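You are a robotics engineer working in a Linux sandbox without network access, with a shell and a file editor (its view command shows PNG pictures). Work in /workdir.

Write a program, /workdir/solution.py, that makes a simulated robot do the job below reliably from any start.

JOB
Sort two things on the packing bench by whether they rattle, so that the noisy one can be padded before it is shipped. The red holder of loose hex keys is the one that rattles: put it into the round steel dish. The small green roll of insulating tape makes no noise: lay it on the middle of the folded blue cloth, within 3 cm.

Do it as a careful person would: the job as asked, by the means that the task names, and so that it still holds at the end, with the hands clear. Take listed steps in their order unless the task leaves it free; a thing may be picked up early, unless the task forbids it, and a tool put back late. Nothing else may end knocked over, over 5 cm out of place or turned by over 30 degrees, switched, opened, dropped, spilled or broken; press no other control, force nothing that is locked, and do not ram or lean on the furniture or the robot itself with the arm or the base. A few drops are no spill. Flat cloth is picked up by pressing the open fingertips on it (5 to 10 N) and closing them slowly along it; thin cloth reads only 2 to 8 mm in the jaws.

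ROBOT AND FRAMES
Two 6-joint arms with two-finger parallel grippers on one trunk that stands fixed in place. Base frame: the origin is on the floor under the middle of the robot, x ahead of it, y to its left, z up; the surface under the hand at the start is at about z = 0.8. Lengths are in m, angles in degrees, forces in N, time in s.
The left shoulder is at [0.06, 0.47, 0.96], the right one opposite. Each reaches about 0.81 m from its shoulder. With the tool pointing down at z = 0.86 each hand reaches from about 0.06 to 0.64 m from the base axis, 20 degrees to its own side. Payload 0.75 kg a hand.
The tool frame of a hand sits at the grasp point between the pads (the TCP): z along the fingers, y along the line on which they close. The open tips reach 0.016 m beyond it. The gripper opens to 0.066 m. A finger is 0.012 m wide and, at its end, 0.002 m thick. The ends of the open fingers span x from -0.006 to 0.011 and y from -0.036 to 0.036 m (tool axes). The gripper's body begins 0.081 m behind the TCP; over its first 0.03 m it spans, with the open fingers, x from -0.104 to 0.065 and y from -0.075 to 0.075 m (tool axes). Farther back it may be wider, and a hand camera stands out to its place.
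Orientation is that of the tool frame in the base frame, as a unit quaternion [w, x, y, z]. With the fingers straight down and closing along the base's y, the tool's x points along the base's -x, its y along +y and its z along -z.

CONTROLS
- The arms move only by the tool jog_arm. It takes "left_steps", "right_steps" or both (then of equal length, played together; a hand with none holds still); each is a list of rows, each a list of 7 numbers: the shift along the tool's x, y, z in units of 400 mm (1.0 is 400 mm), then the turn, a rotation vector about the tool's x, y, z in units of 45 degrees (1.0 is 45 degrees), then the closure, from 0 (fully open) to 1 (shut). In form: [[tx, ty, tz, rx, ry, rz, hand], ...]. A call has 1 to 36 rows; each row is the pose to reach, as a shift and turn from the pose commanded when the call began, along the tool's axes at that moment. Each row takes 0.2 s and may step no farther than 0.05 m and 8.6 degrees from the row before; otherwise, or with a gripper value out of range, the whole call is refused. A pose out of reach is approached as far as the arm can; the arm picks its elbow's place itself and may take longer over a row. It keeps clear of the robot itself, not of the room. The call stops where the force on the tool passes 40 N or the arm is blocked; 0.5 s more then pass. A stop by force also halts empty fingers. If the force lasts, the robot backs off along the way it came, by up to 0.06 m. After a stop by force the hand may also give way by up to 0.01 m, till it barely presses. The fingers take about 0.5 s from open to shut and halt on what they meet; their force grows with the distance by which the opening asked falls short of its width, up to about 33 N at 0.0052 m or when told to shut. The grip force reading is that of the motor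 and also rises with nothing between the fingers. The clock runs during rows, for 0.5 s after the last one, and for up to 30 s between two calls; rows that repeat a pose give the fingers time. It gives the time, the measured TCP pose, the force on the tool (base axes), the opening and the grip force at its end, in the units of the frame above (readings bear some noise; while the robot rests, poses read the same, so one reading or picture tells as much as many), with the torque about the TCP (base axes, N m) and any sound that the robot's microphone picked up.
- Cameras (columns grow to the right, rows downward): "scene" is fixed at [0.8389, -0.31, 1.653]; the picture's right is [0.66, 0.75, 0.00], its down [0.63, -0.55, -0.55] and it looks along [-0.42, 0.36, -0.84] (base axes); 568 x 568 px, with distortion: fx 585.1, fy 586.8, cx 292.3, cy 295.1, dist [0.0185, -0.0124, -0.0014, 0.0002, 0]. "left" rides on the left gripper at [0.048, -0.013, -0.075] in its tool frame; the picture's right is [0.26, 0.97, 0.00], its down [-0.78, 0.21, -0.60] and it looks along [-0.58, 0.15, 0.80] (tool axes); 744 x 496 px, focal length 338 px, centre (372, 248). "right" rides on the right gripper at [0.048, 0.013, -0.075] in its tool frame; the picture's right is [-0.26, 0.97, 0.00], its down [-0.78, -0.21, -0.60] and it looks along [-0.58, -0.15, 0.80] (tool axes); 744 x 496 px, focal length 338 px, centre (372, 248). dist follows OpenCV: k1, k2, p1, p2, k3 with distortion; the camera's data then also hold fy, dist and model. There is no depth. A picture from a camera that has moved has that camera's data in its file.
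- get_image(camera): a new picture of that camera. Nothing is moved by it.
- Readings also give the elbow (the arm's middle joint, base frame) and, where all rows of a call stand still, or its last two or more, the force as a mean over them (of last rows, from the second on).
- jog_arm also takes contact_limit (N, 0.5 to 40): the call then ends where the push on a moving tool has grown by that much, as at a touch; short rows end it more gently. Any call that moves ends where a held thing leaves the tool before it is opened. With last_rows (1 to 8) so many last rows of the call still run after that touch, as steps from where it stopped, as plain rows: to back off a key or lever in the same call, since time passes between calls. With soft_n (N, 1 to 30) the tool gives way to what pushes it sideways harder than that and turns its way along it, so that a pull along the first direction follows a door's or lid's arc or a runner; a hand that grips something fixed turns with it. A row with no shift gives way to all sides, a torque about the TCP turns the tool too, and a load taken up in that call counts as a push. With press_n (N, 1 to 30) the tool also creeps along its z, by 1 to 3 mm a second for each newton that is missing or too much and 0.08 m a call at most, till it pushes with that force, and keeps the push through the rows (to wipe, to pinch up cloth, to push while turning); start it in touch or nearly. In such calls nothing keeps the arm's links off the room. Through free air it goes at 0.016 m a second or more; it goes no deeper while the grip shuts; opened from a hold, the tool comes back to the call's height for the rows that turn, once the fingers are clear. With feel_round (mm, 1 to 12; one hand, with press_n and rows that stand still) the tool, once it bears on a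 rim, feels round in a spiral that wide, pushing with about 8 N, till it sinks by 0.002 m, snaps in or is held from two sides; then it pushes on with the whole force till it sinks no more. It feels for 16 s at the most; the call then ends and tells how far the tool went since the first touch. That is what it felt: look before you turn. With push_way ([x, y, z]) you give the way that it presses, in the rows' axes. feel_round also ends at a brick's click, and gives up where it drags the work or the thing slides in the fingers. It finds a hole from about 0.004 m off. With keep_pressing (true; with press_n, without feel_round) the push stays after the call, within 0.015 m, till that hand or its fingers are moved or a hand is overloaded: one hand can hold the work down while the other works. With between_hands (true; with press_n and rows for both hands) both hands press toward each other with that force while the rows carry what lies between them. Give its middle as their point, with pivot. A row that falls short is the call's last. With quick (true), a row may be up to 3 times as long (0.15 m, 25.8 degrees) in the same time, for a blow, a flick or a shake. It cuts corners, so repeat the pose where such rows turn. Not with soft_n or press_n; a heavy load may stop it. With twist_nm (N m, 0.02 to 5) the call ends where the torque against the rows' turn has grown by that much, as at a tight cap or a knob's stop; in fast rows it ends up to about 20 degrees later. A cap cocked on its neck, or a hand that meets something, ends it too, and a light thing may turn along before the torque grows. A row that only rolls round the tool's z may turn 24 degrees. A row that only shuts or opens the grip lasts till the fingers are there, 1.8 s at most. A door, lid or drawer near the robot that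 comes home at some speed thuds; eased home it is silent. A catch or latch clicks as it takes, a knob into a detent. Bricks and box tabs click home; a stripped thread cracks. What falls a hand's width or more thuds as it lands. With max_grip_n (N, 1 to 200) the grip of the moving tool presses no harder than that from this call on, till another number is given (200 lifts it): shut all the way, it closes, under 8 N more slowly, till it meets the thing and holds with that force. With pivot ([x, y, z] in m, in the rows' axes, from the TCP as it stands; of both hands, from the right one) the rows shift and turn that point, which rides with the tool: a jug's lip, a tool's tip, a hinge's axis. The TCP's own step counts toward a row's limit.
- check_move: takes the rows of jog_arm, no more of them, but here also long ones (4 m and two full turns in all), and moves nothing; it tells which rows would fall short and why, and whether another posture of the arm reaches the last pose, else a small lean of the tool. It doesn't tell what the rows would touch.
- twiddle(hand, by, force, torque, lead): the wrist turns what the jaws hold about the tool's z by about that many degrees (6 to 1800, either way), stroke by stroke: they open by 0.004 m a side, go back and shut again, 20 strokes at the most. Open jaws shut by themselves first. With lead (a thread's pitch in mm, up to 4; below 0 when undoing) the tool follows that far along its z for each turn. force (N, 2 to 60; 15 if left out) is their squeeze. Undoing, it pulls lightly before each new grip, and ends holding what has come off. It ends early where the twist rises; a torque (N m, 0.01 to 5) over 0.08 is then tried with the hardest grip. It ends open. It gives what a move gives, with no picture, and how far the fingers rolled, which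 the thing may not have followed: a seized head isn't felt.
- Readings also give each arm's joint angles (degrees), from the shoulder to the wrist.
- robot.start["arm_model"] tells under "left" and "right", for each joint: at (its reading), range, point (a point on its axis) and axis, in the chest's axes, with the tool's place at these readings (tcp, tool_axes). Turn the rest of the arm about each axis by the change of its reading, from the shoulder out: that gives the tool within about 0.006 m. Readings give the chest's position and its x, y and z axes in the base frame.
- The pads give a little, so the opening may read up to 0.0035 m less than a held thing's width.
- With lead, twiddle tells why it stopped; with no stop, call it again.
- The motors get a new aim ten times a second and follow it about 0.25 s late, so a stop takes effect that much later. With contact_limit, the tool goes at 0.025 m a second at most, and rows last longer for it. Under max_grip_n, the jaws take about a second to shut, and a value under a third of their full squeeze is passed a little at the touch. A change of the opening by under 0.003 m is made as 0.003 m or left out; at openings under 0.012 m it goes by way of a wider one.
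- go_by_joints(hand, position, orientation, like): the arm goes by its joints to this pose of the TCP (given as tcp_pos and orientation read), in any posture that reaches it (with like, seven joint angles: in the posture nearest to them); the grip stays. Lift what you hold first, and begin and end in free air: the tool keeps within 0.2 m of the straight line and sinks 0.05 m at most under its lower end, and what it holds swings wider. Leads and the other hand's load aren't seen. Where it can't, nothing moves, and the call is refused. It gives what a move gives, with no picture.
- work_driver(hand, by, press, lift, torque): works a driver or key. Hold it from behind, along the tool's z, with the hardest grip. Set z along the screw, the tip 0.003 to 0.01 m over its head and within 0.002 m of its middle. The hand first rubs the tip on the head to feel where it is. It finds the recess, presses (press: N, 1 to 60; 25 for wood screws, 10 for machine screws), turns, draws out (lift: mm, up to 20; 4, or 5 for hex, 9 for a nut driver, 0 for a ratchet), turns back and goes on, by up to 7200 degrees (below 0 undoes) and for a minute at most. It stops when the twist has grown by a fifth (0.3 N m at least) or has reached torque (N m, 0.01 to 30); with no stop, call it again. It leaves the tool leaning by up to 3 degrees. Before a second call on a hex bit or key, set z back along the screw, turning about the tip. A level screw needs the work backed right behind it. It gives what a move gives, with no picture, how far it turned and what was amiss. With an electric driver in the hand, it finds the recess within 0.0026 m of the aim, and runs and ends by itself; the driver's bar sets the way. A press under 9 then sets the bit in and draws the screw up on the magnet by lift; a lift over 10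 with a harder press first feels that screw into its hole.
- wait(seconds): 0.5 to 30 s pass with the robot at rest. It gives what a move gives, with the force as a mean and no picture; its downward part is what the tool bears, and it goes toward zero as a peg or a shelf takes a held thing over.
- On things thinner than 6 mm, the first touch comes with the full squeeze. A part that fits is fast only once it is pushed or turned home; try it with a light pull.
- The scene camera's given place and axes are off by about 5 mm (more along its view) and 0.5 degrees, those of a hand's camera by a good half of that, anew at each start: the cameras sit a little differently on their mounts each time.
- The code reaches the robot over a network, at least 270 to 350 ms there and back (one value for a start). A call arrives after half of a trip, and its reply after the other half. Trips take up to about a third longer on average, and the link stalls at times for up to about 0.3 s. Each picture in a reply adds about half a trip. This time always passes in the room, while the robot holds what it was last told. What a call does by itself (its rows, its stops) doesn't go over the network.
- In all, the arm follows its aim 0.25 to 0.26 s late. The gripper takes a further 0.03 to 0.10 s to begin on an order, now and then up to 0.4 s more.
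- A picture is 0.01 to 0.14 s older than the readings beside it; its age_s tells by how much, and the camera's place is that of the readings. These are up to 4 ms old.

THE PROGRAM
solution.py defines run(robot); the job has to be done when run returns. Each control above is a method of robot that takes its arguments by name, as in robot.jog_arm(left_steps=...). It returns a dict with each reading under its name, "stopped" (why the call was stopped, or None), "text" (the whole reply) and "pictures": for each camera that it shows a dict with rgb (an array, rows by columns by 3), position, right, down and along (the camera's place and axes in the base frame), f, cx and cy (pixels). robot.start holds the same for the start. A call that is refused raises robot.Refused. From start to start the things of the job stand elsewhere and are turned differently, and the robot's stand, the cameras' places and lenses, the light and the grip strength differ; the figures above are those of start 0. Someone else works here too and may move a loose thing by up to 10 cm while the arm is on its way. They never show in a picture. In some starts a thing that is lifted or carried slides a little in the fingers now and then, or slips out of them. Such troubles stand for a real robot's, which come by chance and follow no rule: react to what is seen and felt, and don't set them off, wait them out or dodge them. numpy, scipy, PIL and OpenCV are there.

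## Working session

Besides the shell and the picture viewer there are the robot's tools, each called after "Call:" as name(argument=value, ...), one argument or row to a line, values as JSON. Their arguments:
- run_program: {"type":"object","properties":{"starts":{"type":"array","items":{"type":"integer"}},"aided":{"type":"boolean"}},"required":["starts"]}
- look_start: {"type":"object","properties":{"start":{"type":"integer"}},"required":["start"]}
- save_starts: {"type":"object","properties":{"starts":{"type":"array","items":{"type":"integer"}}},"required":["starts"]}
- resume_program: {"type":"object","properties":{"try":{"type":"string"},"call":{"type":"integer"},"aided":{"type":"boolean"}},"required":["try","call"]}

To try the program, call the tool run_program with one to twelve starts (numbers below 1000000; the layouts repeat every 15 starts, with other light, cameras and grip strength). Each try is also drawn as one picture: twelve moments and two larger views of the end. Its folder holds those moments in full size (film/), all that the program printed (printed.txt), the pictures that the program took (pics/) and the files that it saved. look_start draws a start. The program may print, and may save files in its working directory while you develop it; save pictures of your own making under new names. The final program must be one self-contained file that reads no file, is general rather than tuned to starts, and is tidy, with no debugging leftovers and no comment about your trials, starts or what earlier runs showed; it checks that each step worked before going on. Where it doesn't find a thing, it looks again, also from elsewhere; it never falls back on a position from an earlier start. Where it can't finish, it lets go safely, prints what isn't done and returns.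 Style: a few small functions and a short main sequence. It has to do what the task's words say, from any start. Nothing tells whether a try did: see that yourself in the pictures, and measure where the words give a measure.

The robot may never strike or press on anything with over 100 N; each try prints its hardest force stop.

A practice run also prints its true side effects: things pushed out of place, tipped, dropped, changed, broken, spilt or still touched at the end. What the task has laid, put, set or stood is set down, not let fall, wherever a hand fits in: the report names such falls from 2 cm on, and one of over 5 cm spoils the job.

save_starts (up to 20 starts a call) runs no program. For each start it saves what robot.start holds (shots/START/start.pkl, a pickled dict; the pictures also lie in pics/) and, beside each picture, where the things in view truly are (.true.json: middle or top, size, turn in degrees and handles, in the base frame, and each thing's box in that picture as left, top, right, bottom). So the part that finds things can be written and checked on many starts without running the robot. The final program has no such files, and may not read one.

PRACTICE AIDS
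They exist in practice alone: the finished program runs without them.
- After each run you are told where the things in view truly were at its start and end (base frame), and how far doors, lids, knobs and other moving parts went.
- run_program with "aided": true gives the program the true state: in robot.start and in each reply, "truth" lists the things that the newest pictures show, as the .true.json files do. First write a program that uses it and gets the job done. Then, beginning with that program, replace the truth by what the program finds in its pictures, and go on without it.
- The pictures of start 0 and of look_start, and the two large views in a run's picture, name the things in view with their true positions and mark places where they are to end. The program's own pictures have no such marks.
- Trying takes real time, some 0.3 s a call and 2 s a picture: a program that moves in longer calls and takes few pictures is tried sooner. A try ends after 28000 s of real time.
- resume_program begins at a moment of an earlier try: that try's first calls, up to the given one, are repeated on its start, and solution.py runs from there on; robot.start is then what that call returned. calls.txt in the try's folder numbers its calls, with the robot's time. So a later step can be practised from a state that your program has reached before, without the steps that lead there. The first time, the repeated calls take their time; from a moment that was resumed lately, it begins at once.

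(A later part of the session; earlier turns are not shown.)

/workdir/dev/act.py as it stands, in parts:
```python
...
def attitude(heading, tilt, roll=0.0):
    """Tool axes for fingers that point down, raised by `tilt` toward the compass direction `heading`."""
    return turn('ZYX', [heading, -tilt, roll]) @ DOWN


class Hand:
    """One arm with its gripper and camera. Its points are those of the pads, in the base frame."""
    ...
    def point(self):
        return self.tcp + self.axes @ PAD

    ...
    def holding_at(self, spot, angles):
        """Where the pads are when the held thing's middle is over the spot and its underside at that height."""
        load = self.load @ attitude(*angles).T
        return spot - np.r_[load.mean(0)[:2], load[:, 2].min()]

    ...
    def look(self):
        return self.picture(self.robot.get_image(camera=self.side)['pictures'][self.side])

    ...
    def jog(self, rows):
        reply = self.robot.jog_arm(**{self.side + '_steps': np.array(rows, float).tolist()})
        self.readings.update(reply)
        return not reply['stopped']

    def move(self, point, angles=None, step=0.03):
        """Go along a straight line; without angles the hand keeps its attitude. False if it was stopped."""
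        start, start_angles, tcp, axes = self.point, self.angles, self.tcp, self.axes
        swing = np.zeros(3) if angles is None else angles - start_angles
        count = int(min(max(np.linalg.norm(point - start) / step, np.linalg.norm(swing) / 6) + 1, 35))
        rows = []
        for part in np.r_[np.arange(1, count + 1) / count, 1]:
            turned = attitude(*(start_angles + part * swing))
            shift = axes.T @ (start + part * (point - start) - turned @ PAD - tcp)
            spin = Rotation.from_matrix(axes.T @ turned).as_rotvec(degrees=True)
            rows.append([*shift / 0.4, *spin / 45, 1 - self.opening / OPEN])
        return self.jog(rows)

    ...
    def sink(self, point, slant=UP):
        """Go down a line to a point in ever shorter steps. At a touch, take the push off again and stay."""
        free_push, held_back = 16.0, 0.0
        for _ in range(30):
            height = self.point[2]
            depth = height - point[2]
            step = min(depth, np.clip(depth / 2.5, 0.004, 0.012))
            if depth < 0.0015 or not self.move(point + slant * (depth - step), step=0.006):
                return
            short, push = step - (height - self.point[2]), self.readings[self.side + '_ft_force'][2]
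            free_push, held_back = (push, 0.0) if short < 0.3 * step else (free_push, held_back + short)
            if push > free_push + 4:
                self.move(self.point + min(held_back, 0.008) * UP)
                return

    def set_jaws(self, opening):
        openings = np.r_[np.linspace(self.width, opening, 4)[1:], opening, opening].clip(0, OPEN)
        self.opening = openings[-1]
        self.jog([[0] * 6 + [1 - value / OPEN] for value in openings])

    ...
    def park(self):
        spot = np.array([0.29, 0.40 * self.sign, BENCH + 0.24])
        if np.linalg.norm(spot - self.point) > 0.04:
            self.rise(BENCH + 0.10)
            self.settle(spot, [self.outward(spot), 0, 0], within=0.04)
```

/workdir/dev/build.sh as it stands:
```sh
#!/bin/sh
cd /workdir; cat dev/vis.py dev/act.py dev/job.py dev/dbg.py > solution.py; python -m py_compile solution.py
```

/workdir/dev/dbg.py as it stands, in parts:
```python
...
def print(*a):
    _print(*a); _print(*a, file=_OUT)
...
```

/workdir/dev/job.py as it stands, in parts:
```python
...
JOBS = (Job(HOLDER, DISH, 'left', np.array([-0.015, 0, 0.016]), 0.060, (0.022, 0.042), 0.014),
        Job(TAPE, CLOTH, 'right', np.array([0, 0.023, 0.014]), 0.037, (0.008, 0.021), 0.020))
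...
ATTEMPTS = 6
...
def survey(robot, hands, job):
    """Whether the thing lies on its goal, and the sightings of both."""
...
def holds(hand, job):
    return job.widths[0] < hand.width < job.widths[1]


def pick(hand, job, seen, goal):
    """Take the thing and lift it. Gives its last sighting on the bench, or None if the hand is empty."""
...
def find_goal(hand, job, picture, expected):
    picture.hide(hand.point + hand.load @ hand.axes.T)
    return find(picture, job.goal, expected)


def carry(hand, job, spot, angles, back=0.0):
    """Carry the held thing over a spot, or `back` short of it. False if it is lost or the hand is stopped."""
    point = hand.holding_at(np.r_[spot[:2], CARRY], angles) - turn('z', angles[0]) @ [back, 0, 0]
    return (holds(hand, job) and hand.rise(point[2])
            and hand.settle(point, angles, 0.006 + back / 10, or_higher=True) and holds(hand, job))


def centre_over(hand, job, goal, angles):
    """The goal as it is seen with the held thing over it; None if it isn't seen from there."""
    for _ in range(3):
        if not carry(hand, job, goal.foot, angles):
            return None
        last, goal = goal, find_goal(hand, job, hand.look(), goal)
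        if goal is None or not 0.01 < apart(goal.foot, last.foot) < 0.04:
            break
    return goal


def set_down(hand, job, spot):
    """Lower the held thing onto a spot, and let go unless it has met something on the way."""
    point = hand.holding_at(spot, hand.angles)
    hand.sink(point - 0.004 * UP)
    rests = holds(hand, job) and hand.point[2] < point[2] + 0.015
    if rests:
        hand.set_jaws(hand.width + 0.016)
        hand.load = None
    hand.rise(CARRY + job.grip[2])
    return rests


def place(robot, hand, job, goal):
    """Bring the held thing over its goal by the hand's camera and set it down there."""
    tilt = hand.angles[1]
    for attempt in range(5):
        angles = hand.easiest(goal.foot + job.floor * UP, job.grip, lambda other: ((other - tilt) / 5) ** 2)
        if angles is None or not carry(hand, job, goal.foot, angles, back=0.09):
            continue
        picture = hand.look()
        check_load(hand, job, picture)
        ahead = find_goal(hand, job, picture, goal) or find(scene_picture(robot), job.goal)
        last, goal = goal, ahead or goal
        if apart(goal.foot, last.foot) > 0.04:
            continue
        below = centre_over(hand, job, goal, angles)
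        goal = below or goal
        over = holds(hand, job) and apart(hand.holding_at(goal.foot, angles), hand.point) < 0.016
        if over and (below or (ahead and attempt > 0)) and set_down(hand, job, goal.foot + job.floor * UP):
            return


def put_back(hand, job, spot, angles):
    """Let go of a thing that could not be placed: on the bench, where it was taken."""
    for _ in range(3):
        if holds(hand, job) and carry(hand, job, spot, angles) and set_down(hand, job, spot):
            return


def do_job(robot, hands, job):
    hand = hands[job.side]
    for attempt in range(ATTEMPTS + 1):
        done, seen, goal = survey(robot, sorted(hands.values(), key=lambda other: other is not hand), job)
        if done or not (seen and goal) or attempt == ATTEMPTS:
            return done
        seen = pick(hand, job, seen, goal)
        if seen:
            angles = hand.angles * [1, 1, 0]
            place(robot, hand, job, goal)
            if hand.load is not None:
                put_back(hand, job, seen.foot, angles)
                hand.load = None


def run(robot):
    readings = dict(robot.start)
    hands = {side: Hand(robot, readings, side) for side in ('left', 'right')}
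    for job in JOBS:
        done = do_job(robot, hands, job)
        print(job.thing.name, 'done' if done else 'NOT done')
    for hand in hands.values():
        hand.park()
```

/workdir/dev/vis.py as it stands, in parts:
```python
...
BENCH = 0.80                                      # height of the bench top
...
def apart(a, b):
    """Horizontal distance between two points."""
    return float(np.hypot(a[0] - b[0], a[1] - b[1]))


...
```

```bash
cd /workdir && python - <<'EOF'
import re
p='dev/act.py'; s=open(p).read()
s=s.replace('''        reply = self.robot.jog_arm(**{self.side + '_steps': np.array(rows, float).tolist()})
        self.readings.update(reply)
''','''        try:
            reply = self.robot.jog_arm(**{self.side + '_steps': np.array(rows, float).tolist()})
        except self.robot.Refused:
            return False
        self.readings.update(reply)
''')
s=s.replace('''    def move(self, point, angles=None, step=0.03):
        """Go along a straight line; without angles the hand keeps its attitude. False if it was stopped."""
''','''    def move(self, point, angles=None):
        """Ease along a straight line; without angles the hand keeps its attitude. False if it was stopped."""
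''')
s=s.replace('''        count = int(min(max(np.linalg.norm(point - start) / step, np.linalg.norm(swing) / 6) + 1, 35))
        rows = []
        for part in np.r_[np.arange(1, count + 1) / count, 1]:
''','''        count = int(min(max(np.sqrt(np.linalg.norm(point - start) / 0.001), np.linalg.norm(swing) / 5) + 1, 35))
        times = np.r_[np.arange(1, count + 1) / count, 1]
        rows = []
        for part in times ** 2 * (3 - 2 * times):
''')
s=s.replace("not self.move(point + slant * (depth - step), step=0.006):","not self.move(point + slant * (depth - step)):")
s=s.replace("free_push, held_back = (push, 0.0) if short","free_push, held_back = (max(push, 6.0), 0.0) if short")
open(p,'w').write(s)

p='dev/job.py'; s=open(p).read()
old=s[s.index('def centre_over'):s.index('def set_down')]
new='''def centre_over(hand, job, goal, angles):
    """The goal as it is seen with the held thing over it; None if it isn't seen from there."""
    for _ in range(3):
        if not carry(hand, job, goal.foot, angles):
            return None
        last, goal = goal, find_goal(hand, job, hand.look(), goal)
        if goal is None or apart(goal.foot, last.foot) > 0.04:
            break
        if apart(goal.foot, last.foot) < 0.02:
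            hidden = angles[1] / 75         # the more the hand tilts, the more of the goal its load hides
            return goal._replace(foot=goal.foot + hidden * (last.foot - goal.foot))
    return goal


'''
s=s.replace(old,new)
s=s.replace("hand.point) < 0.016\n","hand.point) < 0.025\n")
old=s[s.index('def put_back'):]
new='''def put_back(hand, job, spot, angles):
    """Let go of a thing that could not be placed: where it was taken, or else on whatever is below it."""
    for _ in range(3):
        if not holds(hand, job) or (carry(hand, job, spot, angles) and set_down(hand, job, spot)):
            return
    hand.sink(hand.holding_at(np.r_[hand.point[:2], BENCH], hand.angles))
    hand.set_jaws(job.jaws)


def do_job(robot, hands, job):
    """Move the thing until a fresh look shows it on its goal. False if that doesn't come about."""
    hand = hands[job.side]
    for attempt in range(ATTEMPTS + 1):
        done, seen, goal = survey(robot, sorted(hands.values(), key=lambda other: other is not hand), job)
        if done or not (seen and goal) or attempt == ATTEMPTS:
            return done
        seen = pick(hand, job, seen, goal)
        if seen:
            angles = hand.angles * [1, 1, 0]
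            place(robot, hand, job, goal)
            if hand.load is not None:
                put_back(hand, job, seen.foot, angles)
                hand.load = None


def run(robot):
    readings = dict(robot.start)
    hands = {side: Hand(robot, readings, side) for side in ('left', 'right')}
    for job in JOBS:
        do_job(robot, hands, job)
    undone = [job for job in JOBS if not do_job(robot, hands, job)]     # both have to hold at the end
    for hand in hands.values():
        hand.park()
    for job in undone:
        print(f'Not done: the {job.thing.name} is not seen in its place, the {job.goal.name}.')
'''
s=s.replace(old,new)
open(p,'w').write(s)
EOF
sh dev/build.sh; cat dev/lay.py; python dev/lay.py | head -60
```

```text
import json,pickle,numpy as np
for s in range(15):
    T={}
    for c in ('scene','left','right'):
        j=json.load(open(f'shots/{s}/pics/000_{c}.true.json'))
        for t in (j if isinstance(j,list) else j['things']): T[t['name']]=t
    if s==0: print(json.dumps(list(T.values()))[:2500])
    g=lambda k:[t for n,t in T.items() if n.startswith(k)][0]
    out=f'{s:2d}'
    for k,sg in (('hex ',1),('stee',1),('insu',-1),('fold',-1)):
        t=g(k); p=np.array(t['centre']); d=np.hypot(p[0]-.06,p[1]-.47*sg); a=np.degrees(np.arctan2(p[1]-.47*sg,p[0]-.06))
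        out+=f' | {k} {p[0]:.2f} {p[1]:5.2f} d{d:.3f}'+(f' off{(t["yaw"]-a+90)%180-90:4.0f}' if k=='hex ' else '')
    print(out)
st=pickle.load(open('shots/0/start.pkl','rb')); print(st['arm_model']['left'])
[{"name": "hex key set", "centre": [0.375, 0.106, 0.814], "size": [0.105, 0.036, 0.028], "yaw": -51.0, "tilt": 0, "foot_top_z": [0.8, 0.828], "box": [623, 0, 744, 112]}, {"name": "steel parts dish", "centre": [0.565, 0.213, 0.821], "size": [0.15, 0.146, 0.042], "yaw": -47.0, "tilt": 0, "foot_top_z": [0.8, 0.842]}, {"name": "insulating tape", "centre": [0.334, -0.113, 0.809], "size": [0.062, 0.062, 0.019], "yaw": 151.0, "tilt": 0, "foot_top_z": [0.8, 0.819], "box": [384, 29, 460, 114]}, {"name": "folded cleaning cloth", "centre": [0.564, -0.161, 0.81], "size": [0.161, 0.168, 0.02], "yaw": 175.0, "tilt": 0, "foot_top_z": [0.8, 0.82], "box": [347, 214, 492, 329]}]
 0 | hex  0.38  0.11 d0.481 off  -2 | stee 0.56  0.21 d0.567 | insu 0.33 -0.11 d0.450 | fold 0.56 -0.16 d0.591
 1 | hex  0.35  0.15 d0.431 off   1 | stee 0.60  0.08 d0.665 | insu 0.26 -0.05 d0.461 | fold 0.36 -0.24 d0.383
 2 | hex  0.40  0.18 d0.447 off  -8 | stee 0.61  0.21 d0.612 | insu 0.27 -0.02 d0.500 | fold 0.38 -0.21 d0.414
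 3 | hex  0.34  0.13 d0.442 off  80 | stee 0.52  0.14 d0.567 | insu 0.47 -0.06 d0.582 | fold 0.41 -0.22 d0.435
 4 | hex  0.44  0.15 d0.496 off -51 | stee 0.69  0.13 d0.713 | insu 0.32  0.06 d0.587 | fold 0.54 -0.09 d0.618
 5 | hex  0.26  0.17 d0.359 off  34 | stee 0.62  0.16 d0.637 | insu 0.35  0.06 d0.609 | fold 0.36 -0.23 d0.387
 6 | hex  0.40  0.16 d0.461 off  76 | stee 0.57  0.12 d0.619 | insu 0.53 -0.06 d0.625 | fold 0.48 -0.34 d0.442
 7 | hex  0.28  0.16 d0.381 off  -2 | stee 0.61  0.11 d0.655 | insu 0.30 -0.02 d0.508 | fold 0.47 -0.34 d0.429
 8 | hex  0.33  0.25 d0.343 off  18 | stee 0.51  0.21 d0.521 | insu 0.35 -0.01 d0.538 | fold 0.51 -0.12 d0.571
 9 | hex  0.32  0.21 d0.362 off -12 | stee 0.56  0.27 d0.534 | insu 0.33 -0.01 d0.531 | fold 0.38 -0.22 d0.405
10 | hex  0.31  0.19 d0.379 off -12 | stee 0.74  0.22 d0.723 | insu 0.53  0.01 d0.673 | fold 0.48 -0.17 d0.518
11 | hex  0.44  0.22 d0.456 off -28 | stee 0.68  0.20 d0.675 | insu 0.50  0.01 d0.651 | fold 0.34 -0.12 d0.448
12 | hex  0.37  0.12 d0.472 off -12 | stee 0.69  0.30 d0.648 | insu 0.40 -0.03 d0.561 | fold 0.57 -0.10 d0.634
13 | hex  0.50  0.19 d0.520 off -13 | stee 0.71  0.17 d0.720 | insu 0.41  0.08 d0.655 | fold 0.45 -0.16 d0.498
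14 | hex  0.33  0.06 d0.494 off  55 | stee 0.56  0.27 d0.541 | insu 0.47  0.07 d0.679 | fold 0.46 -0.13 d0.525
{'at': [50.52, 9.41, 0.0, 84.14, 0.02, 87.2, 50.48], 'range': [[-175.0, 175.0], [-104.0, 70.0], [0.0, 0.0], [2.0, 178.0], [-175.0, 175.0], [-105.0, 126.0], [-175.0, 175.0]], 'point': [[0.06, 0.47, -0.048], [0.06, 0.47, 0.0], [0.06, 0.47, 0.0], [0.1285, 0.3868, 0.2862], [0.2555, 0.2327, 0.2739], [0.3189, 0.1557, 0.2677], [0.318, 0.1567, 0.1629]], 'axis': [[0.0, 0.0, -1.0], [0.7718, 0.6358, 0.0], [0.0, 0.0, 0.0], [0.7718, 0.6358, 0.0], [-0.6346, 0.7704, 0.0619], [0.7718, 0.6358, -0.0003], [0.0085, -0.0098, 0.9999]], 'slides': [False, False, False, False, False, False, False], 'tcp': [0.3173, 0.1577, 0.0679], 'tool_axes': [[-1.0, -0.0001, 0.0077], [0.0, 1.0, 0.0098], [-0.0077, 0.0098, -0.9999]]}
```

Call:
run_program(
  starts=[2,5,6,8,9,12,25,19],
  aided=true,
)

```text
start 2: the program ran to its end; ended at 992 s after 525 calls; force stops 0; side effects: none; picture: runs/009_start2/film.png
truly, at the start (base frame, m): hex key set middle [0.399, 0.179, 0.814], turned 131.0 degrees; steel parts dish middle [0.613, 0.207, 0.821], turned -151.0 degrees; insulating tape middle [0.271, -0.017, 0.809], turned 113.0 degrees; folded cleaning cloth middle [0.382, -0.21, 0.81], turned -171.0 degrees; tare key middle [0.645, -0.375, 0.85], slid to -0.0 (shut 0.0, open 0.002)
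truly, at the end (base frame, m): hex key set middle [0.418, 0.227, 0.818], turned 119.0 degrees; steel parts dish middle [0.613, 0.207, 0.821], turned -151.0 degrees; insulating tape middle [0.391, -0.213, 0.83], turned 86.0 degrees; folded cleaning cloth middle [0.38, -0.211, 0.81], turned -171.0 degrees; pen middle [0.53, 0.5, 0.805], turned -96.0 degrees; tare key middle [0.645, -0.375, 0.85], slid to -0.0 (shut 0.0, open 0.002); shipping label middle [0.54, -0.64, 0.801], turned -85.0 degrees
truly, parts that move: tare key slides from 0 (shut) to 2 (open) mm: -0 at the start, -0 to -0 on the way, -0 at the end
Not done: the hex key holder is not seen in its place, the steel dish.
S grip18 lined picked STOP:stopped in row 8 (left hand): th PUTBACK S grip18 LOST NOPICK S grip18 LOST NOPICK S grip18 grip18 grip18 LOST NOPICK S grip18 LOST NOPICK S grip18 LOST NOPICK S S grip0 lined picked down S+ S grip18 grip18 grip18 LOST NOPICK S grip18 LOST NOPICK S grip18 LOST NOPICK S grip18 LOST NOPICK S grip18 LOST NOPICK S grip18 LOST NOPICK S S+ | pics 134 calls 525 t 989.0

start 5: the program ran to its end; ended at 207 s after 96 calls; force stops 0; side effects: none; picture: runs/009_start5/film.png
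truly, at the start (base frame, m): hex key set middle [0.261, 0.172, 0.814], turned -22.0 degrees; steel parts dish middle [0.617, 0.161, 0.821], turned 154.0 degrees; insulating tape middle [0.354, 0.063, 0.809], turned 160.0 degrees; folded cleaning cloth middle [0.361, -0.226, 0.81], turned 77.0 degrees; tare key middle [0.645, -0.275, 0.85], slid to -0.0 (shut 0.0, open 0.002)
truly, at the end (base frame, m): hex key set middle [0.616, 0.164, 0.828], turned -31.0 degrees; steel parts dish middle [0.617, 0.161, 0.821], turned 154.0 degrees; insulating tape middle [0.365, -0.239, 0.83], turned 140.0 degrees; folded cleaning cloth middle [0.361, -0.226, 0.81], turned 77.0 degrees; tare key middle [0.645, -0.275, 0.85], slid to -0.0 (shut 0.0, open 0.002); shipping label middle [0.63, -0.53, 0.801], turned -94.0 degrees
truly, parts that move: tare key slides from 0 (shut) to 2 (open) mm: -0 at the start, -0 to -0 on the way, -0 at the end
S grip21 lined picked down S+ S grip21 lined picked down S+ S+ S+ | pics 17 calls 96 t 204.0

start 6: the program ran to its end; ended at 191 s after 85 calls; force stops 0; side effects: none; picture: runs/009_start6/film.png
truly, at the start (base frame, m): hex key set middle [0.399, 0.158, 0.814], turned -147.0 degrees; steel parts dish middle [0.572, 0.123, 0.821], turned 22.0 degrees; insulating tape middle [0.532, -0.061, 0.809], turned 0.0 degrees; folded cleaning cloth middle [0.481, -0.335, 0.81], turned 110.0 degrees; tare key middle [0.695, -0.325, 0.85], slid to -0.0 (shut 0.0, open 0.002)
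truly, at the end (base frame, m): hex key set middle [0.578, 0.132, 0.828], turned 148.0 degrees; steel parts dish middle [0.572, 0.123, 0.821], turned 22.0 degrees; insulating tape middle [0.471, -0.34, 0.83], turned -23.0 degrees; folded cleaning cloth middle [0.481, -0.335, 0.81], turned 110.0 degrees; shipping label middle [0.59, -0.59, 0.801], turned -85.0 degrees
truly, parts that move: tare key slides from 0 (shut) to 2 (open) mm: -0 at the start, -0 to -0 on the way, -0 at the end
S grip18 lined picked down S+ S grip24 lined picked down S+ S+ S+ | pics 16 calls 85 t 181.0

start 8: the program ran to its end; ended at 195 s after 92 calls; force stops 0; side effects: none; picture: runs/009_start8/film.png
truly, at the start (base frame, m): hex key set middle [0.326, 0.253, 0.814], turned 159.0 degrees; steel parts dish middle [0.512, 0.21, 0.821], turned -161.0 degrees; insulating tape middle [0.348, -0.015, 0.809], turned -109.0 degrees; folded cleaning cloth middle [0.51, -0.118, 0.81], turned -18.0 degrees
truly, at the end (base frame, m): hex key set middle [0.506, 0.203, 0.828], turned 145.0 degrees; steel parts dish middle [0.512, 0.21, 0.821], turned -161.0 degrees; insulating tape middle [0.519, -0.121, 0.83], turned -129.0 degrees; folded cleaning cloth middle [0.509, -0.119, 0.81], turned -18.0 degrees; shipping label middle [0.59, -0.54, 0.801], turned -85.0 degrees
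truly, parts that move: tare key slides from 0 (shut) to 2 (open) mm: -0 at the start, -0 to -0 on the way, -0 at the end
S grip0 grip0 lined picked down S+ S grip12 lined picked down S+ S+ S+ | pics 17 calls 92 t 190.0

start 9: the program ran to its end; ended at 216 s after 102 calls; force stops 0; side effects: none; picture: runs/009_start9/film.png
truly, at the start (base frame, m): hex key set middle [0.315, 0.213, 0.814], turned -57.0 degrees; steel parts dish middle [0.557, 0.274, 0.821], turned 24.0 degrees; insulating tape middle [0.325, -0.01, 0.809], turned 5.0 degrees; folded cleaning cloth middle [0.38, -0.222, 0.81], turned 104.0 degrees
truly, at the end (base frame, m): hex key set middle [0.561, 0.283, 0.828], turned -18.0 degrees; steel parts dish middle [0.557, 0.274, 0.821], turned 24.0 degrees; insulating tape middle [0.378, -0.227, 0.83], turned -22.0 degrees; folded cleaning cloth middle [0.38, -0.222, 0.81], turned 104.0 degrees
S grip0 LOST NOPICK S grip0 lined picked down S+ S grip0 lined picked down S+ S+ S+ | pics 19 calls 102 t 212.8

start 12: the program ran to its end; ended at 842 s after 432 calls; force stops 0; side effects: none; picture: runs/009_start12/film.png
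truly, at the start (base frame, m): hex key set middle [0.371, 0.115, 0.814], turned -61.0 degrees; steel parts dish middle [0.685, 0.298, 0.821], turned 41.0 degrees; insulating tape middle [0.403, -0.026, 0.809], turned 159.0 degrees; folded cleaning cloth middle [0.575, -0.1, 0.81], turned -14.0 degrees
truly, at the end (base frame, m): hex key set middle [0.683, 0.31, 0.828], turned -11.0 degrees; steel parts dish middle [0.684, 0.3, 0.821], turned 43.0 degrees; insulating tape middle [0.569, -0.095, 0.83], turned 160.0 degrees; folded cleaning cloth middle [0.569, -0.098, 0.81], turned -13.0 degrees
S grip24 lined picked down S grip27 lined picked down S grip27 lined picked down S grip27 LOST NOPICK S grip27 LOST NOPICK S grip27 LOST NOPICK S S grip27 lined picked down S+ S grip27 LOST NOPICK S grip27 LOST NOPICK S+ S+ | pics 90 calls 432 t 839.7

start 25: the program ran to its end; ended at 294 s after 138 calls; force stops 0; side effects: none; picture: runs/009_start25/film.png
truly, at the start (base frame, m): hex key set middle [0.312, 0.187, 0.814], turned 120.0 degrees; steel parts dish middle [0.737, 0.216, 0.821], turned -174.0 degrees; insulating tape middle [0.529, 0.013, 0.809], turned -169.0 degrees; folded cleaning cloth middle [0.485, -0.174, 0.81], turned 76.0 degrees
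truly, at the end (base frame, m): hex key set middle [0.742, 0.215, 0.828], turned 159.0 degrees; steel parts dish middle [0.737, 0.216, 0.821], turned -174.0 degrees; insulating tape middle [0.477, -0.171, 0.83], turned 161.0 degrees; folded cleaning cloth middle [0.485, -0.174, 0.81], turned 76.0 degrees; shipping label middle [0.59, -0.54, 0.801], turned -85.0 degrees
truly, parts that move: tare key slides from 0 (shut) to 2 (open) mm: -0 at the start, -0 to -0 on the way, -0 at the end
S grip36 grip39 lined STOP:stopped in row 9 (left hand): th NOPICK S grip39 lined STOP:stopped in row 7 (left hand): th NOPICK S grip39 lined picked down S+ S grip36 lined picked down S+ S+ S+ | pics 23 calls 138 t 288.5

start 19: the program ran to its end; ended at 211 s after 98 calls; force stops 0; side effects: none; picture: runs/009_start19/film.png
truly, at the start (base frame, m): hex key set middle [0.442, 0.153, 0.814], turned 89.0 degrees; steel parts dish middle [0.688, 0.132, 0.821], turned -103.0 degrees; insulating tape middle [0.323, 0.055, 0.809], turned -111.0 degrees; folded cleaning cloth middle [0.544, -0.085, 0.81], turned -21.0 degrees
truly, at the end (base frame, m): hex key set middle [0.692, 0.128, 0.828], turned 151.0 degrees; steel parts dish middle [0.688, 0.132, 0.821], turned -103.0 degrees; insulating tape middle [0.545, -0.082, 0.83], turned -137.0 degrees; folded cleaning cloth middle [0.543, -0.086, 0.81], turned -21.0 degrees; pen middle [0.58, 0.55, 0.805], turned -96.0 degrees; shipping label middle [0.59, -0.59, 0.801], turned -85.0 degrees
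truly, parts that move: tare key slides from 0 (shut) to 2 (open) mm: -0 at the start, -0 to -0 on the way, -0 at the end
S grip39 grip39 lined picked down S+ S grip21 lined picked down S+ S+ S+ | pics 17 calls 98 t 204.7
```

View /workdir/runs/009_start2/film.png

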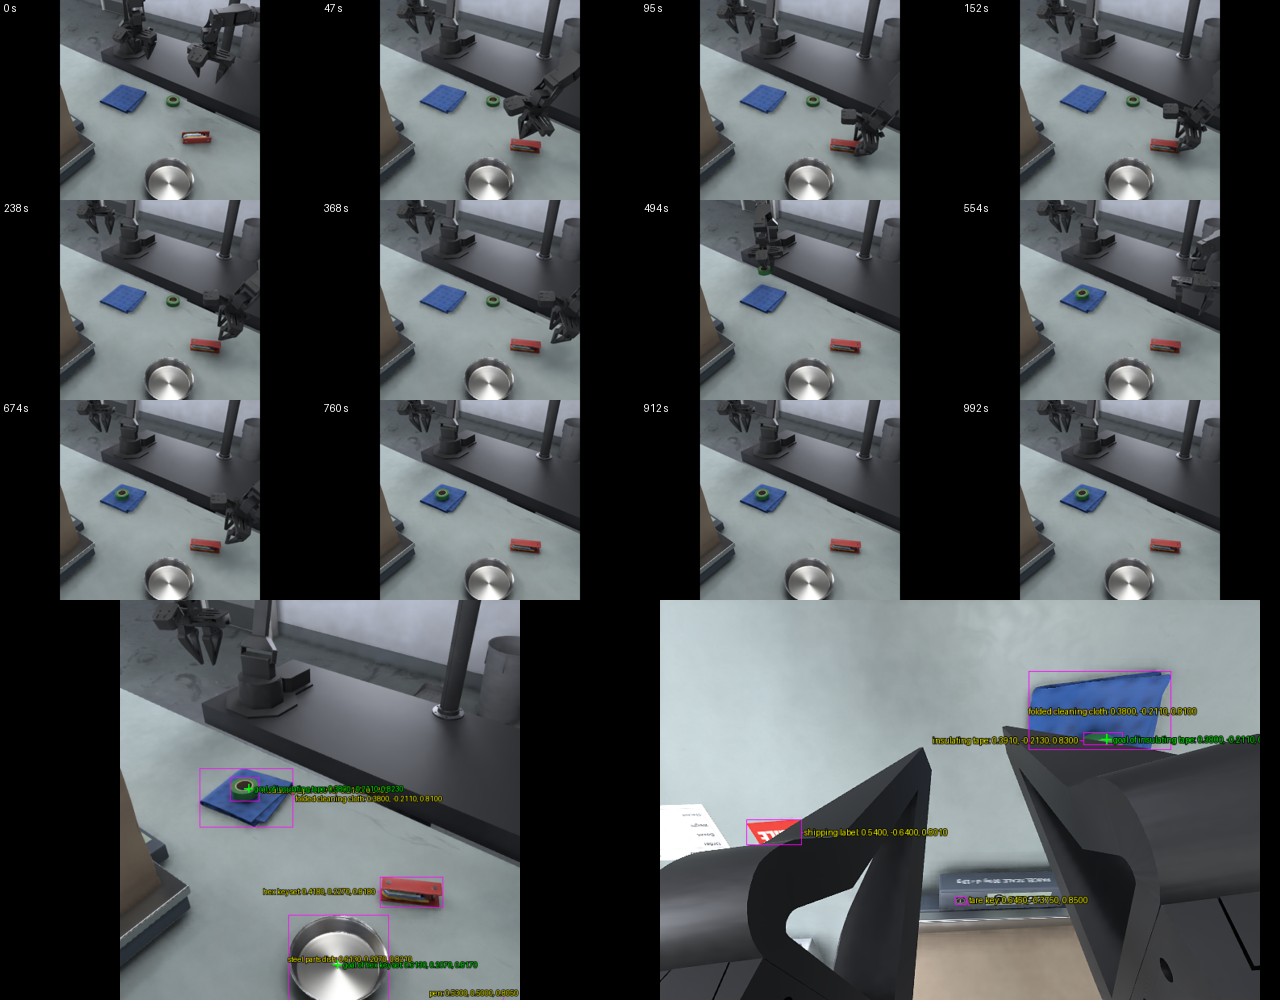

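```bash
cd /workdir && head -120 runs/009_start2/trace.txt | cut -c1-230; cat dev/mont.py dev/replay.py
```

```text
4 l d251 at [ 293  399 1039] err [ 3 -1 -1] [-17   0   0] q [114   0  87  -1] F [12 -4  4] w65.9 
9 r d273 at [ 293 -400 1038] err [ 3  0 -2] [17  0  1] q [114   0  87   0] F [13  5  3] w65.9 
  pic 0 scene call 3 hex [0.399, 0.179, 0.814]131.0 stee[0.613, 0.207, 0.821]-151.0 insu[0.271, -0.017, 0.809]113.0 fold[0.382, -0.21, 0.81]-171.0
     find ('steel dish', ([614, 209, 800], 0, [0.0, 0.0], 0.0, 0.83), [1.09, 0.83, 1.31])
     is_placed False
     find_thing ([400, 180, 800], 131, [-0.0, 0.0], 1.0, 1.0)
     survey False
   jaws [0.06] 0.0591 0.0 [ 291.  400. 1038.] 
     choose_grip [-49.24786327  18.           0.        ]
16 l d218 at [354 235 918] err [-2  3  4] [-49  18   1] q [120   5  43 -15] F [-4  4  1] w59.1 
  pic 1 left call 6 hex [0.399, 0.179, 0.814]131.0 stee[0.613, 0.207, 0.821]-151.0 insu[0.271, -0.017, 0.809]113.0 fold[0.382, -0.21, 0.81]-171.0
     find_thing ([403, 176, 800], -51, [-1.5, -1.1], 0.2, 1.0)
20 l d60 at [381 203 875] err [-1  0 -1] [-51  18   0] q [115   7  38 -18] F [-10   9   2] w59.1 
22 l d11 at [383 199 866] err [ 0 -1  0] [-51  18   0] q [114   7  36 -18] F [-10   9   1] w59.1 
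23 l d6 at [385 198 860] err [ 0 -1  0] [-51  18   0] q [114   7  35 -18] F [-10   8   2] w59.1 
25 l d4 at [387 197 858] err [ 1 -1  1] [-51  18   0] q [114   7  35 -18] F [-5  5  4] w59.1 
26 l d4 at [387 196 854] err [ 1 -1  0] [-51  18   0] q [114   8  34 -19] F [-3  3  5] w59.1 
28 l d3 at [388 195 853] err [ 1 -1  2] [-52  19   0] q [114   8  34 -19] F [ 2 -2  7] w59.1 
29 l d3 at [386 196 850] err [-1  0 -1] [-51  18   0] q [115   8  33 -20] F [ 3 -3  5] w59.1 
  pic 2 left call 14 hex [0.399, 0.179, 0.814]131.0 stee[0.613, 0.207, 0.821]-151.0 insu[0.271, -0.017, 0.809]113.0 fold[0.382, -0.21, 0.81]-171.0
     find_thing ([400, 177, 799], 129, [-0.9, -1.0], 0.3, 0.62)
     line_up ([400, 177, 799], 129, [-0.9, -1.0], 0.3, 0.62)
32 l d12 at [387 195 839] err [1 0 1] [-51  19   0] q [115   8  31 -20] F [ 4 -2  6] w59.1 
34 l d10 at [387 193 829] err [0 1 0] [-51  18   0] q [115   8  30 -20] F [1 0 5] w59.1 
36 l d6 at [386 192 821] err [-3  1 -3] [-51  18   0] q [115   9  29 -20] F [-5  5  5] w59.1 
37 l d6 at [388 191 815] err [-2  2 -2] [-51  18   0] q [115   9  29 -20] F [-10   9   4] w59.1 
   jaws [0] 0.0354 33.1 [389. 189. 815.] 
42 l d81 at [385 191 878] err [ -4   2 -18] [-52  16  -1] q [110   6  42 -17] F [ -2   1 -12] w35.4 
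44 l d18 at [386 191 896] err [1 1 0] [-52  16  -1] q [108   6  45 -17] F [ -2   0 -12] w35.4 
     pick True
   TEXT ['stopped in row 8 (left hand): the held thing left the tool; the commanded pose is now the measured one']
47 l d145 at [472 230 915] err [-46 -24  18] [-34  19  -1] q [99  3 47 -7] F [-6  3 -3] w0.0 stopped in row 8 (left hand): the held thing left the tool; the commanded pose is now the measured one
     put_back None
52 l d278 at [ 292  399 1038] err [ 2 -1 -2] [-17   0   0] q [115   0  87   0] F [10 -4  3] w0.0 
  pic 3 scene call 24 hex [0.418, 0.227, 0.818]119.0 stee[0.613, 0.207, 0.821]-151.0 insu[0.271, -0.017, 0.809]113.0 fold[0.382, -0.21, 0.81]-171.0
     find ('steel dish', ([614, 209, 800], 0, [0.0, -0.0], 0.0, 0.83), [1.09, 0.83, 1.3])
     is_placed False
     find_thing ([416, 226, 800], 120, [-0.0, 0.0], 0.8, 1.0)
     survey False
   jaws [0.06] 0.0599 0.0 [ 291.  400. 1038.] 
     choose_grip [-60.36164925  18.           0.        ]
63 l d191 at [379 288 918] err [-3  3  4] [-60  18   0] q [120  14  47 -44] F [-12   5  -1] w59.9 
  pic 4 left call 27 hex [0.418, 0.227, 0.818]119.0 stee[0.613, 0.207, 0.821]-151.0 insu[0.271, -0.017, 0.809]113.0 fold[0.382, -0.21, 0.81]-171.0
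     find_thing ([406, 233, 777], -63, [5.5, 8.5], 1.3, 1.0)
67 l d71 at [394 261 856] err [ 4 -2  4] [-63  19   1] q [120  18  36 -50] F [-3  3  6] w59.9 
68 l d12 at [394 261 847] err [ 2 -1  2] [-63  19   1] q [121  19  34 -51] F [ 2 -1  6] w59.9 
70 l d8 at [393 259 840] err [1 0 1] [-63  19   1] q [121  20  32 -51] F [4 0 7] w59.9 
72 l d5 at [392 258 834] err [-1  0  0] [-63  19   1] q [122  20  32 -52] F [ 3 -1  7] w59.9 
73 l d5 at [392 258 830] err [-2  1 -1] [-63  19   0] q [122  20  31 -52] F [-1  1  5] w59.9 
75 l d3 at [391 258 825] err [-3  2 -3] [-63  18   0] q [122  21  31 -52] F [-9  4  4] w59.9 
  pic 5 left call 34 hex [0.418, 0.227, 0.818]119.0 stee[0.613, 0.207, 0.821]-151.0 insu[0.271, -0.017, 0.809]113.0 fold[0.382, -0.21, 0.81]-171.0
     find_thing ([422, 225, 791], -64, [8.1, 0.5], 1.3, 0.71)
78 l d86 at [390 285 893] err [ -3  -1 -13] [-65  17  -1] q [118  16  46 -52] F [ -2   0 -11] w59.9 
80 l d13 at [393 286 906] err [1 0 0] [-65  18   0] q [118  16  47 -52] F [ -1  -1 -10] w59.9 
  pic 6 left call 37 hex [0.418, 0.227, 0.818]119.0 stee[0.613, 0.207, 0.821]-151.0 insu[0.271, -0.017, 0.809]113.0 fold[0.382, -0.21, 0.81]-171.0
     find_thing ([408, 241, 773], -63, [10.6, 7.1], 1.3, 0.98)
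83 l d29 at [381 300 893] err [ 3 -2  6] [-64  18   0] q [123  18  43 -54] F [15 -6 -1] w59.9 
  pic 7 left call 39 hex [0.418, 0.227, 0.818]119.0 stee[0.613, 0.207, 0.821]-151.0 insu[0.271, -0.017, 0.809]113.0 fold[0.382, -0.21, 0.81]-171.0
     find_thing ([410, 236, 762], 116, [11.8, 7.8], 1.1, 1.0)
87 l d66 at [394 271 844] err [-1  3  6] [-64  19   1] q [122  20  34 -54] F [-10   6   3] w59.9 
89 l d13 at [396 265 832] err [ 0 -1  0] [-64  19   1] q [121  21  32 -54] F [-11   6   4] w59.9 
90 l d8 at [397 263 824] err [1 0 0] [-64  19   1] q [121  22  31 -55] F [-10   5   4] w59.9 
92 l d5 at [398 261 821] err [0 0 1] [-64  19   1] q [121  22  30 -55] F [-9  6  5] w59.9 
94 l d4 at [399 260 817] err [ 1 -1  1] [-64  19   1] q [121  22  29 -55] F [-4  3  5] w59.9 
95 l d4 at [400 259 815] err [ 2 -1  1] [-64  19   1] q [121  23  28 -56] F [-1  1  6] w59.9 
97 l d3 at [400 259 813] err [ 2 -1  1] [-64  19   1] q [121  23  28 -56] F [ 4 -1  7] w59.9 
  pic 8 left call 47 hex [0.418, 0.227, 0.818]119.0 stee[0.613, 0.207, 0.821]-151.0 insu[0.271, -0.017, 0.809]113.0 fold[0.382, -0.21, 0.81]-171.0
     find_thing ([423, 221, 785], 116, [11.0, 1.3], 1.2, 0.77)
100 l d89 at [387 283 884] err [ -7   2 -16] [-64  17  -2] q [119  17  45 -52] F [-1 -1 -9] w59.9 
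102 l d17 at [395 282 900] err [1 0 1] [-64  18   0] q [118  16  46 -51] F [ 4 -3 -6] w59.9 
  pic 9 left call 50 hex [0.418, 0.227, 0.818]119.0 stee[0.613, 0.207, 0.821]-151.0 insu[0.271, -0.017, 0.809]113.0 fold[0.382, -0.21, 0.81]-171.0
     find_thing ([408, 240, 774], 117, [10.3, 7.5], 1.3, 0.96)
106 l d27 at [382 299 893] err [ 4 -1  4] [-64  18   0] q [123  18  43 -54] F [12 -6 -3] w59.9 
  pic 10 left call 52 hex [0.418, 0.227, 0.818]119.0 stee[0.613, 0.207, 0.821]-151.0 insu[0.271, -0.017, 0.809]113.0 fold[0.382, -0.21, 0.81]-171.0
     find_thing ([410, 236, 763], 116, [11.5, 7.6], 1.1, 1.0)
109 l d64 at [393 270 845] err [-2  3  6] [-64  19   1] q [122  20  34 -53] F [-12   6   3] w59.9 
111 l d13 at [397 265 834] err [1 0 1] [-63  19   1] q [121  20  32 -53] F [-10   7   4] w59.9 
112 l d8 at [398 263 827] err [ 1 -1  1] [-63  19   1] q [121  21  31 -54] F [-6  3  5] w59.9 
114 l d5 at [399 261 823] err [ 2 -1  2] [-63  19   1] q [121  22  30 -54] F [0 1 6] w59.9 
116 l d4 at [400 260 821] err [ 2 -1  1] [-63  19   1] q [121  22  29 -55] F [ 2 -1  7] w59.9 
117 l d4 at [398 260 817] err [ 0 -1  0] [-63  19   1] q [122  23  28 -55] F [4 0 7] w59.9 
119 l d3 at [397 260 813] err [-1  0 -1] [-63  19   1] q [122  23  28 -56] F [2 0 7] w59.9 
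  pic 11 left call 60 hex [0.418, 0.227, 0.818]119.0 stee[0.613, 0.207, 0.821]-151.0 insu[0.271, -0.017, 0.809]113.0 fold[0.382, -0.21, 0.81]-171.0
     find_thing ([423, 221, 786], 116, [10.2, 1.3], 1.1, 0.79)
123 l d90 at [388 284 884] err [ -6   2 -16] [-64  16  -2] q [119  17  45 -52] F [ -2   0 -10] w59.9 
125 l d17 at [394 283 901] err [1 1 1] [-64  18   0] q [118  16  46 -51] F [  0  -1 -10] w59.9 
  pic 12 left call 63 hex [0.418, 0.227, 0.818]119.0 stee[0.613, 0.207, 0.821]-151.0 insu[0.271, -0.017, 0.809]113.0 fold[0.382, -0.21, 0.81]-171.0
     find_thing ([408, 239, 774], -63, [10.2, 7.4], 1.3, 0.98)
128 l d27 at [382 299 893] err [ 4 -2  4] [-64  19   1] q [123  18  43 -54] F [14 -7 -1] w59.9 
  pic 13 left call 65 hex [0.418, 0.227, 0.818]119.0 stee[0.613, 0.207, 0.821]-151.0 insu[0.271, -0.017, 0.809]113.0 fold[0.382, -0.21, 0.81]-171.0
     find_thing ([410, 236, 763], 116, [11.4, 8.0], 1.2, 1.0)
     line_up None
     pick False
133 l d201 at [ 285  400 1037] err [-5  0 -3] [-17   0   0] q [116   0  87   0] F [ 0 -1 -9] w59.9 
  pic 14 scene call 67 hex [0.418, 0.227, 0.818]119.0 stee[0.613, 0.207, 0.821]-151.0 insu[0.271, -0.017, 0.809]113.0 fold[0.382, -0.21, 0.81]-171.0
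     find ('steel dish', ([614, 209, 800], 0, [0.0, -0.0], 0.0, 0.83), [1.1, 0.83, 1.32])
     is_placed False
     find_thing ([416, 226, 800], 120, [-0.0, 0.0], 0.8, 1.0)
     survey False
   jaws [0.06] 0.0599 0.0 [ 286.  401. 1039.] 
     choose_grip [-60.37058352  18.           0.        ]
144 l d195 at [381 288 920] err [-1  2  6] [-60  18   1] q [120  14  47 -44] F [-12   6  -1] w59.9 
  pic 15 left call 70 hex [0.418, 0.227, 0.818]119.0 stee[0.613, 0.207, 0.821]-151.0 insu[0.271, -0.017, 0.809]113.0 fold[0.382, -0.21, 0.81]-171.0
     find_thing ([405, 234, 778], -63, [5.7, 8.5], 1.3, 1.0)
147 l d71 at [394 262 858] err [ 4 -2  5] [-63  19   0] q [120  18  36 -49] F [0 1 6] w59.9 
149 l d12 at [393 261 847] err [ 2 -1  1] [-62  19   0] q [121  19  34 -50] F [4 0 7] w59.9 
151 l d8 at [391 261 839] err [ 0  0 -1] [-63  19   0] q [122  20  32 -51] F [1 0 8] w59.9 
152 l d5 at [390 260 833] err [-2  1 -1] [-63  19   0] q [122  20  32 -51] F [-2  3  6] w59.9 
154 l d5 at [389 259 827] err [-4  1 -2] [-62  18   0] q [122  20  31 -51] F [-10   6   4] w59.9 
  pic 16 left call 76 hex [0.418, 0.227, 0.818]119.0 stee[0.613, 0.207, 0.821]-151.0 insu[0.271, -0.017, 0.809]113.0 fold[0.382, -0.21, 0.81]-171.0
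     find_thing ([422, 225, 790], 116, [7.6, 2.0], 1.3, 0.73)
158 l d82 at [390 284 892] err [ -2  -2 -13] [-64  17  -1] q [118  17  46 -51] F [ -2   0 -10] w59.9 
160 l d13 at [393 286 905] err [0 0 1] [-65  18   0] q [118  16  46 -52] F [ 0 -2 -9] w59.9 
  pic 17 left call 79 hex [0.418, 0.227, 0.818]119.0 stee[0.613, 0.207, 0.821]-151.0 insu[0.271, -0.017, 0.809]113.0 fold[0.382, -0.21, 0.81]-171.0
     find_thing ([408, 241, 772], -64, [10.6, 7.4], 1.3, 0.98)
163 l d29 at [381 300 891] err [ 4 -2  4] [-64  18   0] q [123  18  43 -55] F [13 -7 -1] w59.9 
  pic 18 left call 81 hex [0.418, 0.227, 0.818]119.0 stee[0.613, 0.207, 0.821]-151.0 insu[0.271, -0.017, 0.809]113.0 fold[0.382, -0.21, 0.81]-171.0
     find_thing ([410, 236, 762], 116, [11.8, 7.8], 1.1, 1.0)
166 l d64 at [394 270 846] err [-1  4  8] [-64  19   1] q [121  20  34 -54] F [-11   6   3] w59.9 
168 l d13 at [395 266 833] err [ 0  0 -1] [-64  19   1] q [121  21  32 -54] F [-11   7   4] w59.9 
import sys,glob
from PIL import Image,ImageDraw
d=sys.argv[1]; f=[x for x in sorted(glob.glob(d+'/pics/*.png')) if '/000_' not in x]
idx=[int(a) for a in sys.argv[2].split(',')] if len(sys.argv)>2 else range(len(f))
W,H=372,248; C=5
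M=Image.new('RGB',(W*C,H*((len(idx)+C-1)//C)))
for n,i in enumerate(idx):
    im=Image.open(f[i]); im.thumbnail((W,H)); ImageDraw.Draw(im).text((3,3),str(i),fill=(255,255,0))
    M.paste(im,(W*(n%C),H*(n//C)))
M.save('/tmp/m.png')
import pickle,glob,json,numpy as np,os
from PIL import Image
def load(run, src=('dev/vis.py','dev/act.py')):
    ns={}
    exec(''.join(open(f).read() for f in src),ns)
    log=pickle.load(open(run+'/log.pkl','rb'))
    files=[x for x in sorted(glob.glob(run+'/pics/*.png')) if '/000_' not in x]
    start=pickle.load(open(run+'/start.pkl','rb')) if os.path.exists(run+'/start.pkl') else pickle.load(open(f"shots/{run.split('start')[1]}/start.pkl",'rb'))
    class R: pass
    R.start=start
    readings=dict(start)
    hands={s:ns['Hand'](R,readings,s) for s in ('left','right')}
    def pic(i):
        n,cam,rd,data,truth=log[i][:5]
        data=dict(data,rgb=np.array(Image.open(files[i]).convert('RGB')))
        readings.update(rd)
        return (ns['Picture'](data) if cam=='scene' else hands[cam].picture(data)),hands.get(cam),truth
    return ns,log,pic
def fmt(s):
    return None if s is None else (np.round(s.foot*1000).tolist(),round(float(s.yaw)),np.round(s.slope,1).tolist(),round(float(s.miss)*1000,1),round(float(s.seen),2))
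```

```bash
cd /workdir && python dev/mont.py runs/009_start2 1,2,4,5,6,7,8 && grep -n "is_placed\|pic .* scene\|dish\|find_thing\|set_down" runs/009_start12/trace.txt | cut -c1-200 | head -70
```

```text
3:  pic 0 scene call 3 hex [0.371, 0.115, 0.814]-61.0 stee[0.685, 0.298, 0.821]41.0 insu[0.403, -0.026, 0.809]159.0 fold[0.575, -0.1, 0.81]-14.0
4:     find ('steel dish', ([689, 307, 800], 0, [-0.0, 0.0], 0.0, 1.0), [0.86, 1.0, 0.86])
5:     is_placed False
6:     find_thing ([372, 129, 800], -60, [0.0, 0.0], 0.7, 1.0)
12:     find_thing ([368, 108, 802], -62, [-4.5, 0.3], 0.3, 1.0)
15:     find_thing ([370, 110, 800], 117, [-3.5, -0.8], 0.3, 1.0)
24:     find_thing ([366, 112, 800], -62, [-3.5, -0.6], 0.3, 0.54)
37:     find ('steel dish', ([678, 298, 797], 0, [-0.6, -0.8], 0.0, 0.22), [0.32, 0.22, 1.46])
40:     find ('steel dish', ([693, 303, 799], 0, [1.6, -2.6], 0.0, 0.33), [0.51, 0.33, 1.52])
56:     set_down True
58:  pic 6 scene call 44 hex [0.69, 0.308, 0.828]-14.0 stee[0.685, 0.298, 0.821]41.0 insu[0.403, -0.026, 0.809]159.0 fold[0.575, -0.1, 0.81]-14.0
59:     find ('steel dish', ([692, 307, 800], 0, [0.0, 0.0], 0.0, 0.92), [1.04, 0.92, 1.12])
60:     is_placed False
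61:     find_thing ([697, 322, 814], 164, [-0.0, 0.0], 3.1, 0.85)
67:     find_thing ([696, 304, 820], 164, [-1.6, -4.4], 0.6, 0.62)
70:     find_thing ([701, 307, 823], 164, [0.2, -6.3], 0.5, 0.65)
78:     find_thing ([685, 305, 814], 165, [-0.3, -1.1], 0.2, 0.42)
82:     find_thing ([698, 306, 819], 164, [-0.0, -4.1], 0.5, 0.6)
90:     find_thing ([684, 305, 814], 165, [-0.2, -0.8], 0.2, 0.44)
99:     find_thing ([685, 302, 816], 164, [-1.0, -1.7], 0.2, 0.42)
113:     find ('steel dish', ([676, 300, 800], 0, [-1.1, -0.9], 0.0, 0.21), [0.32, 0.21, 1.54])
116:     find ('steel dish', ([690, 304, 798], 0, [1.5, -1.3], 0.0, 0.36), [0.54, 0.36, 1.5])
131:     set_down True
133:  pic 15 scene call 102 hex [0.686, 0.308, 0.828]-12.0 stee[0.685, 0.299, 0.821]41.0 insu[0.403, -0.026, 0.809]159.0 fold[0.575, -0.1, 0.81]-14.0
134:     find ('steel dish', ([690, 309, 800], 0, [-0.0, 0.0], 0.0, 0.94), [1.06, 0.94, 1.13])
135:     is_placed False
136:     find_thing ([692, 322, 814], 165, [-0.0, 0.0], 2.7, 0.9)
142:     find_thing ([694, 302, 819], -14, [-2.0, -4.1], 0.6, 0.81)
145:     find_thing ([697, 305, 828], 166, [-1.1, -7.5], 0.6, 0.6)
152:     find_thing ([678, 306, 815], 166, [-0.1, 0.0], 0.1, 0.42)
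156:     find_thing ([696, 303, 821], -15, [-0.8, -4.5], 0.6, 0.77)
160:     find_thing ([696, 306, 819], 165, [-0.2, -4.6], 0.6, 0.54)
169:     find_thing ([681, 304, 814], 166, [-0.1, -1.2], 0.2, 0.46)
179:     find_thing ([683, 301, 818], 166, [-2.4, -3.2], 0.4, 0.46)
193:     find ('steel dish', ([676, 301, 800], 0, [-0.2, -0.2], 0.0, 0.19), [0.3, 0.19, 1.55])
196:     find ('steel dish', ([683, 304, 798], 0, [0.4, 0.3], 0.0, 0.35), [0.52, 0.35, 1.49])
214:     set_down True
216:  pic 25 scene call 167 hex [0.683, 0.31, 0.828]-11.0 stee[0.684, 0.3, 0.821]43.0 insu[0.403, -0.026, 0.809]159.0 fold[0.575, -0.1, 0.81]-14.0
217:     find ('steel dish', ([689, 310, 800], 0, [-0.0, 0.0], 0.0, 0.95), [1.07, 0.95, 1.13])
218:     is_placed False
219:     find_thing ([689, 323, 814], 164, [-0.0, 0.0], 2.8, 0.85)
225:     find_thing ([692, 303, 824], 167, [-2.4, -6.0], 0.4, 0.88)
228:     find_thing ([695, 307, 824], 166, [-0.8, -6.3], 0.7, 0.56)
235:     find_thing ([677, 307, 815], 167, [-0.5, -0.6], 0.2, 0.42)
239:     find_thing ([693, 306, 830], 166, [-0.9, -7.4], 0.5, 0.65)
243:     find_thing ([695, 308, 824], 166, [-0.5, -6.2], 0.5, 0.65)
250:     find_thing ([676, 306, 815], 167, [-1.4, -0.1], 0.2, 0.42)
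254:     find_thing ([694, 306, 827], -14, [-0.4, -6.6], 0.5, 0.83)
258:     find_thing ([696, 308, 825], 166, [-0.4, -6.7], 0.5, 0.65)
266:     find_thing ([675, 307, 815], 167, [-0.2, -0.0], 0.1, 0.42)
270:     find_thing ([692, 299, 825], -14, [-4.3, -5.1], 0.7, 0.77)
274:  pic 36 scene call 208 hex [0.683, 0.31, 0.828]-11.0 stee[0.684, 0.3, 0.821]43.0 insu[0.403, -0.026, 0.809]159.0 fold[0.575, -0.1, 0.81]-14.0
275:     find ('steel dish', ([689, 310, 800], 0, [0.0, -0.0], 0.0, 0.94), [1.06, 0.94, 1.12])
276:     is_placed False
277:     find_thing ([689, 322, 814], 163, [-0.0, 0.0], 2.8, 0.85)
283:     find_thing ([694, 303, 821], 167, [-2.0, -5.4], 0.6, 0.88)
286:     find_thing ([695, 307, 829], 166, [-0.9, -8.2], 0.5, 0.65)
295:     find_thing ([676, 307, 815], 167, [-0.2, -0.1], 0.1, 0.42)
299:     find_thing ([693, 302, 823], -14, [-2.5, -4.8], 0.6, 0.79)
303:     find_thing ([696, 306, 830], 166, [-1.2, -8.1], 0.5, 0.6)
310:     find_thing ([675, 307, 816], 167, [-0.7, 0.2], 0.1, 0.42)
314:     find_thing ([693, 303, 824], -14, [-2.1, -5.3], 0.7, 0.73)
318:     find_thing ([696, 307, 830], 166, [-1.1, -8.2], 0.5, 0.6)
325:     find_thing ([675, 307, 816], 167, [-0.6, -0.1], 0.2, 0.42)
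329:     find_thing ([692, 301, 825], -14, [-3.0, -4.8], 0.7, 0.79)
333:  pic 47 scene call 250 hex [0.683, 0.31, 0.828]-11.0 stee[0.684, 0.3, 0.821]43.0 insu[0.403, -0.026, 0.809]159.0 fold[0.575, -0.1, 0.81]-14.0
334:     find ('steel dish', ([689, 310, 800], 0, [-0.0, 0.0], 0.0, 0.95), [1.08, 0.95, 1.14])
335:     is_placed False
336:     find_thing ([689, 323, 814], 165, [-0.0, 0.0], 2.8, 0.88)
342:     find_thing ([692, 303, 820], 167, [-2.3, -4.8], 0.6, 0.83)
```

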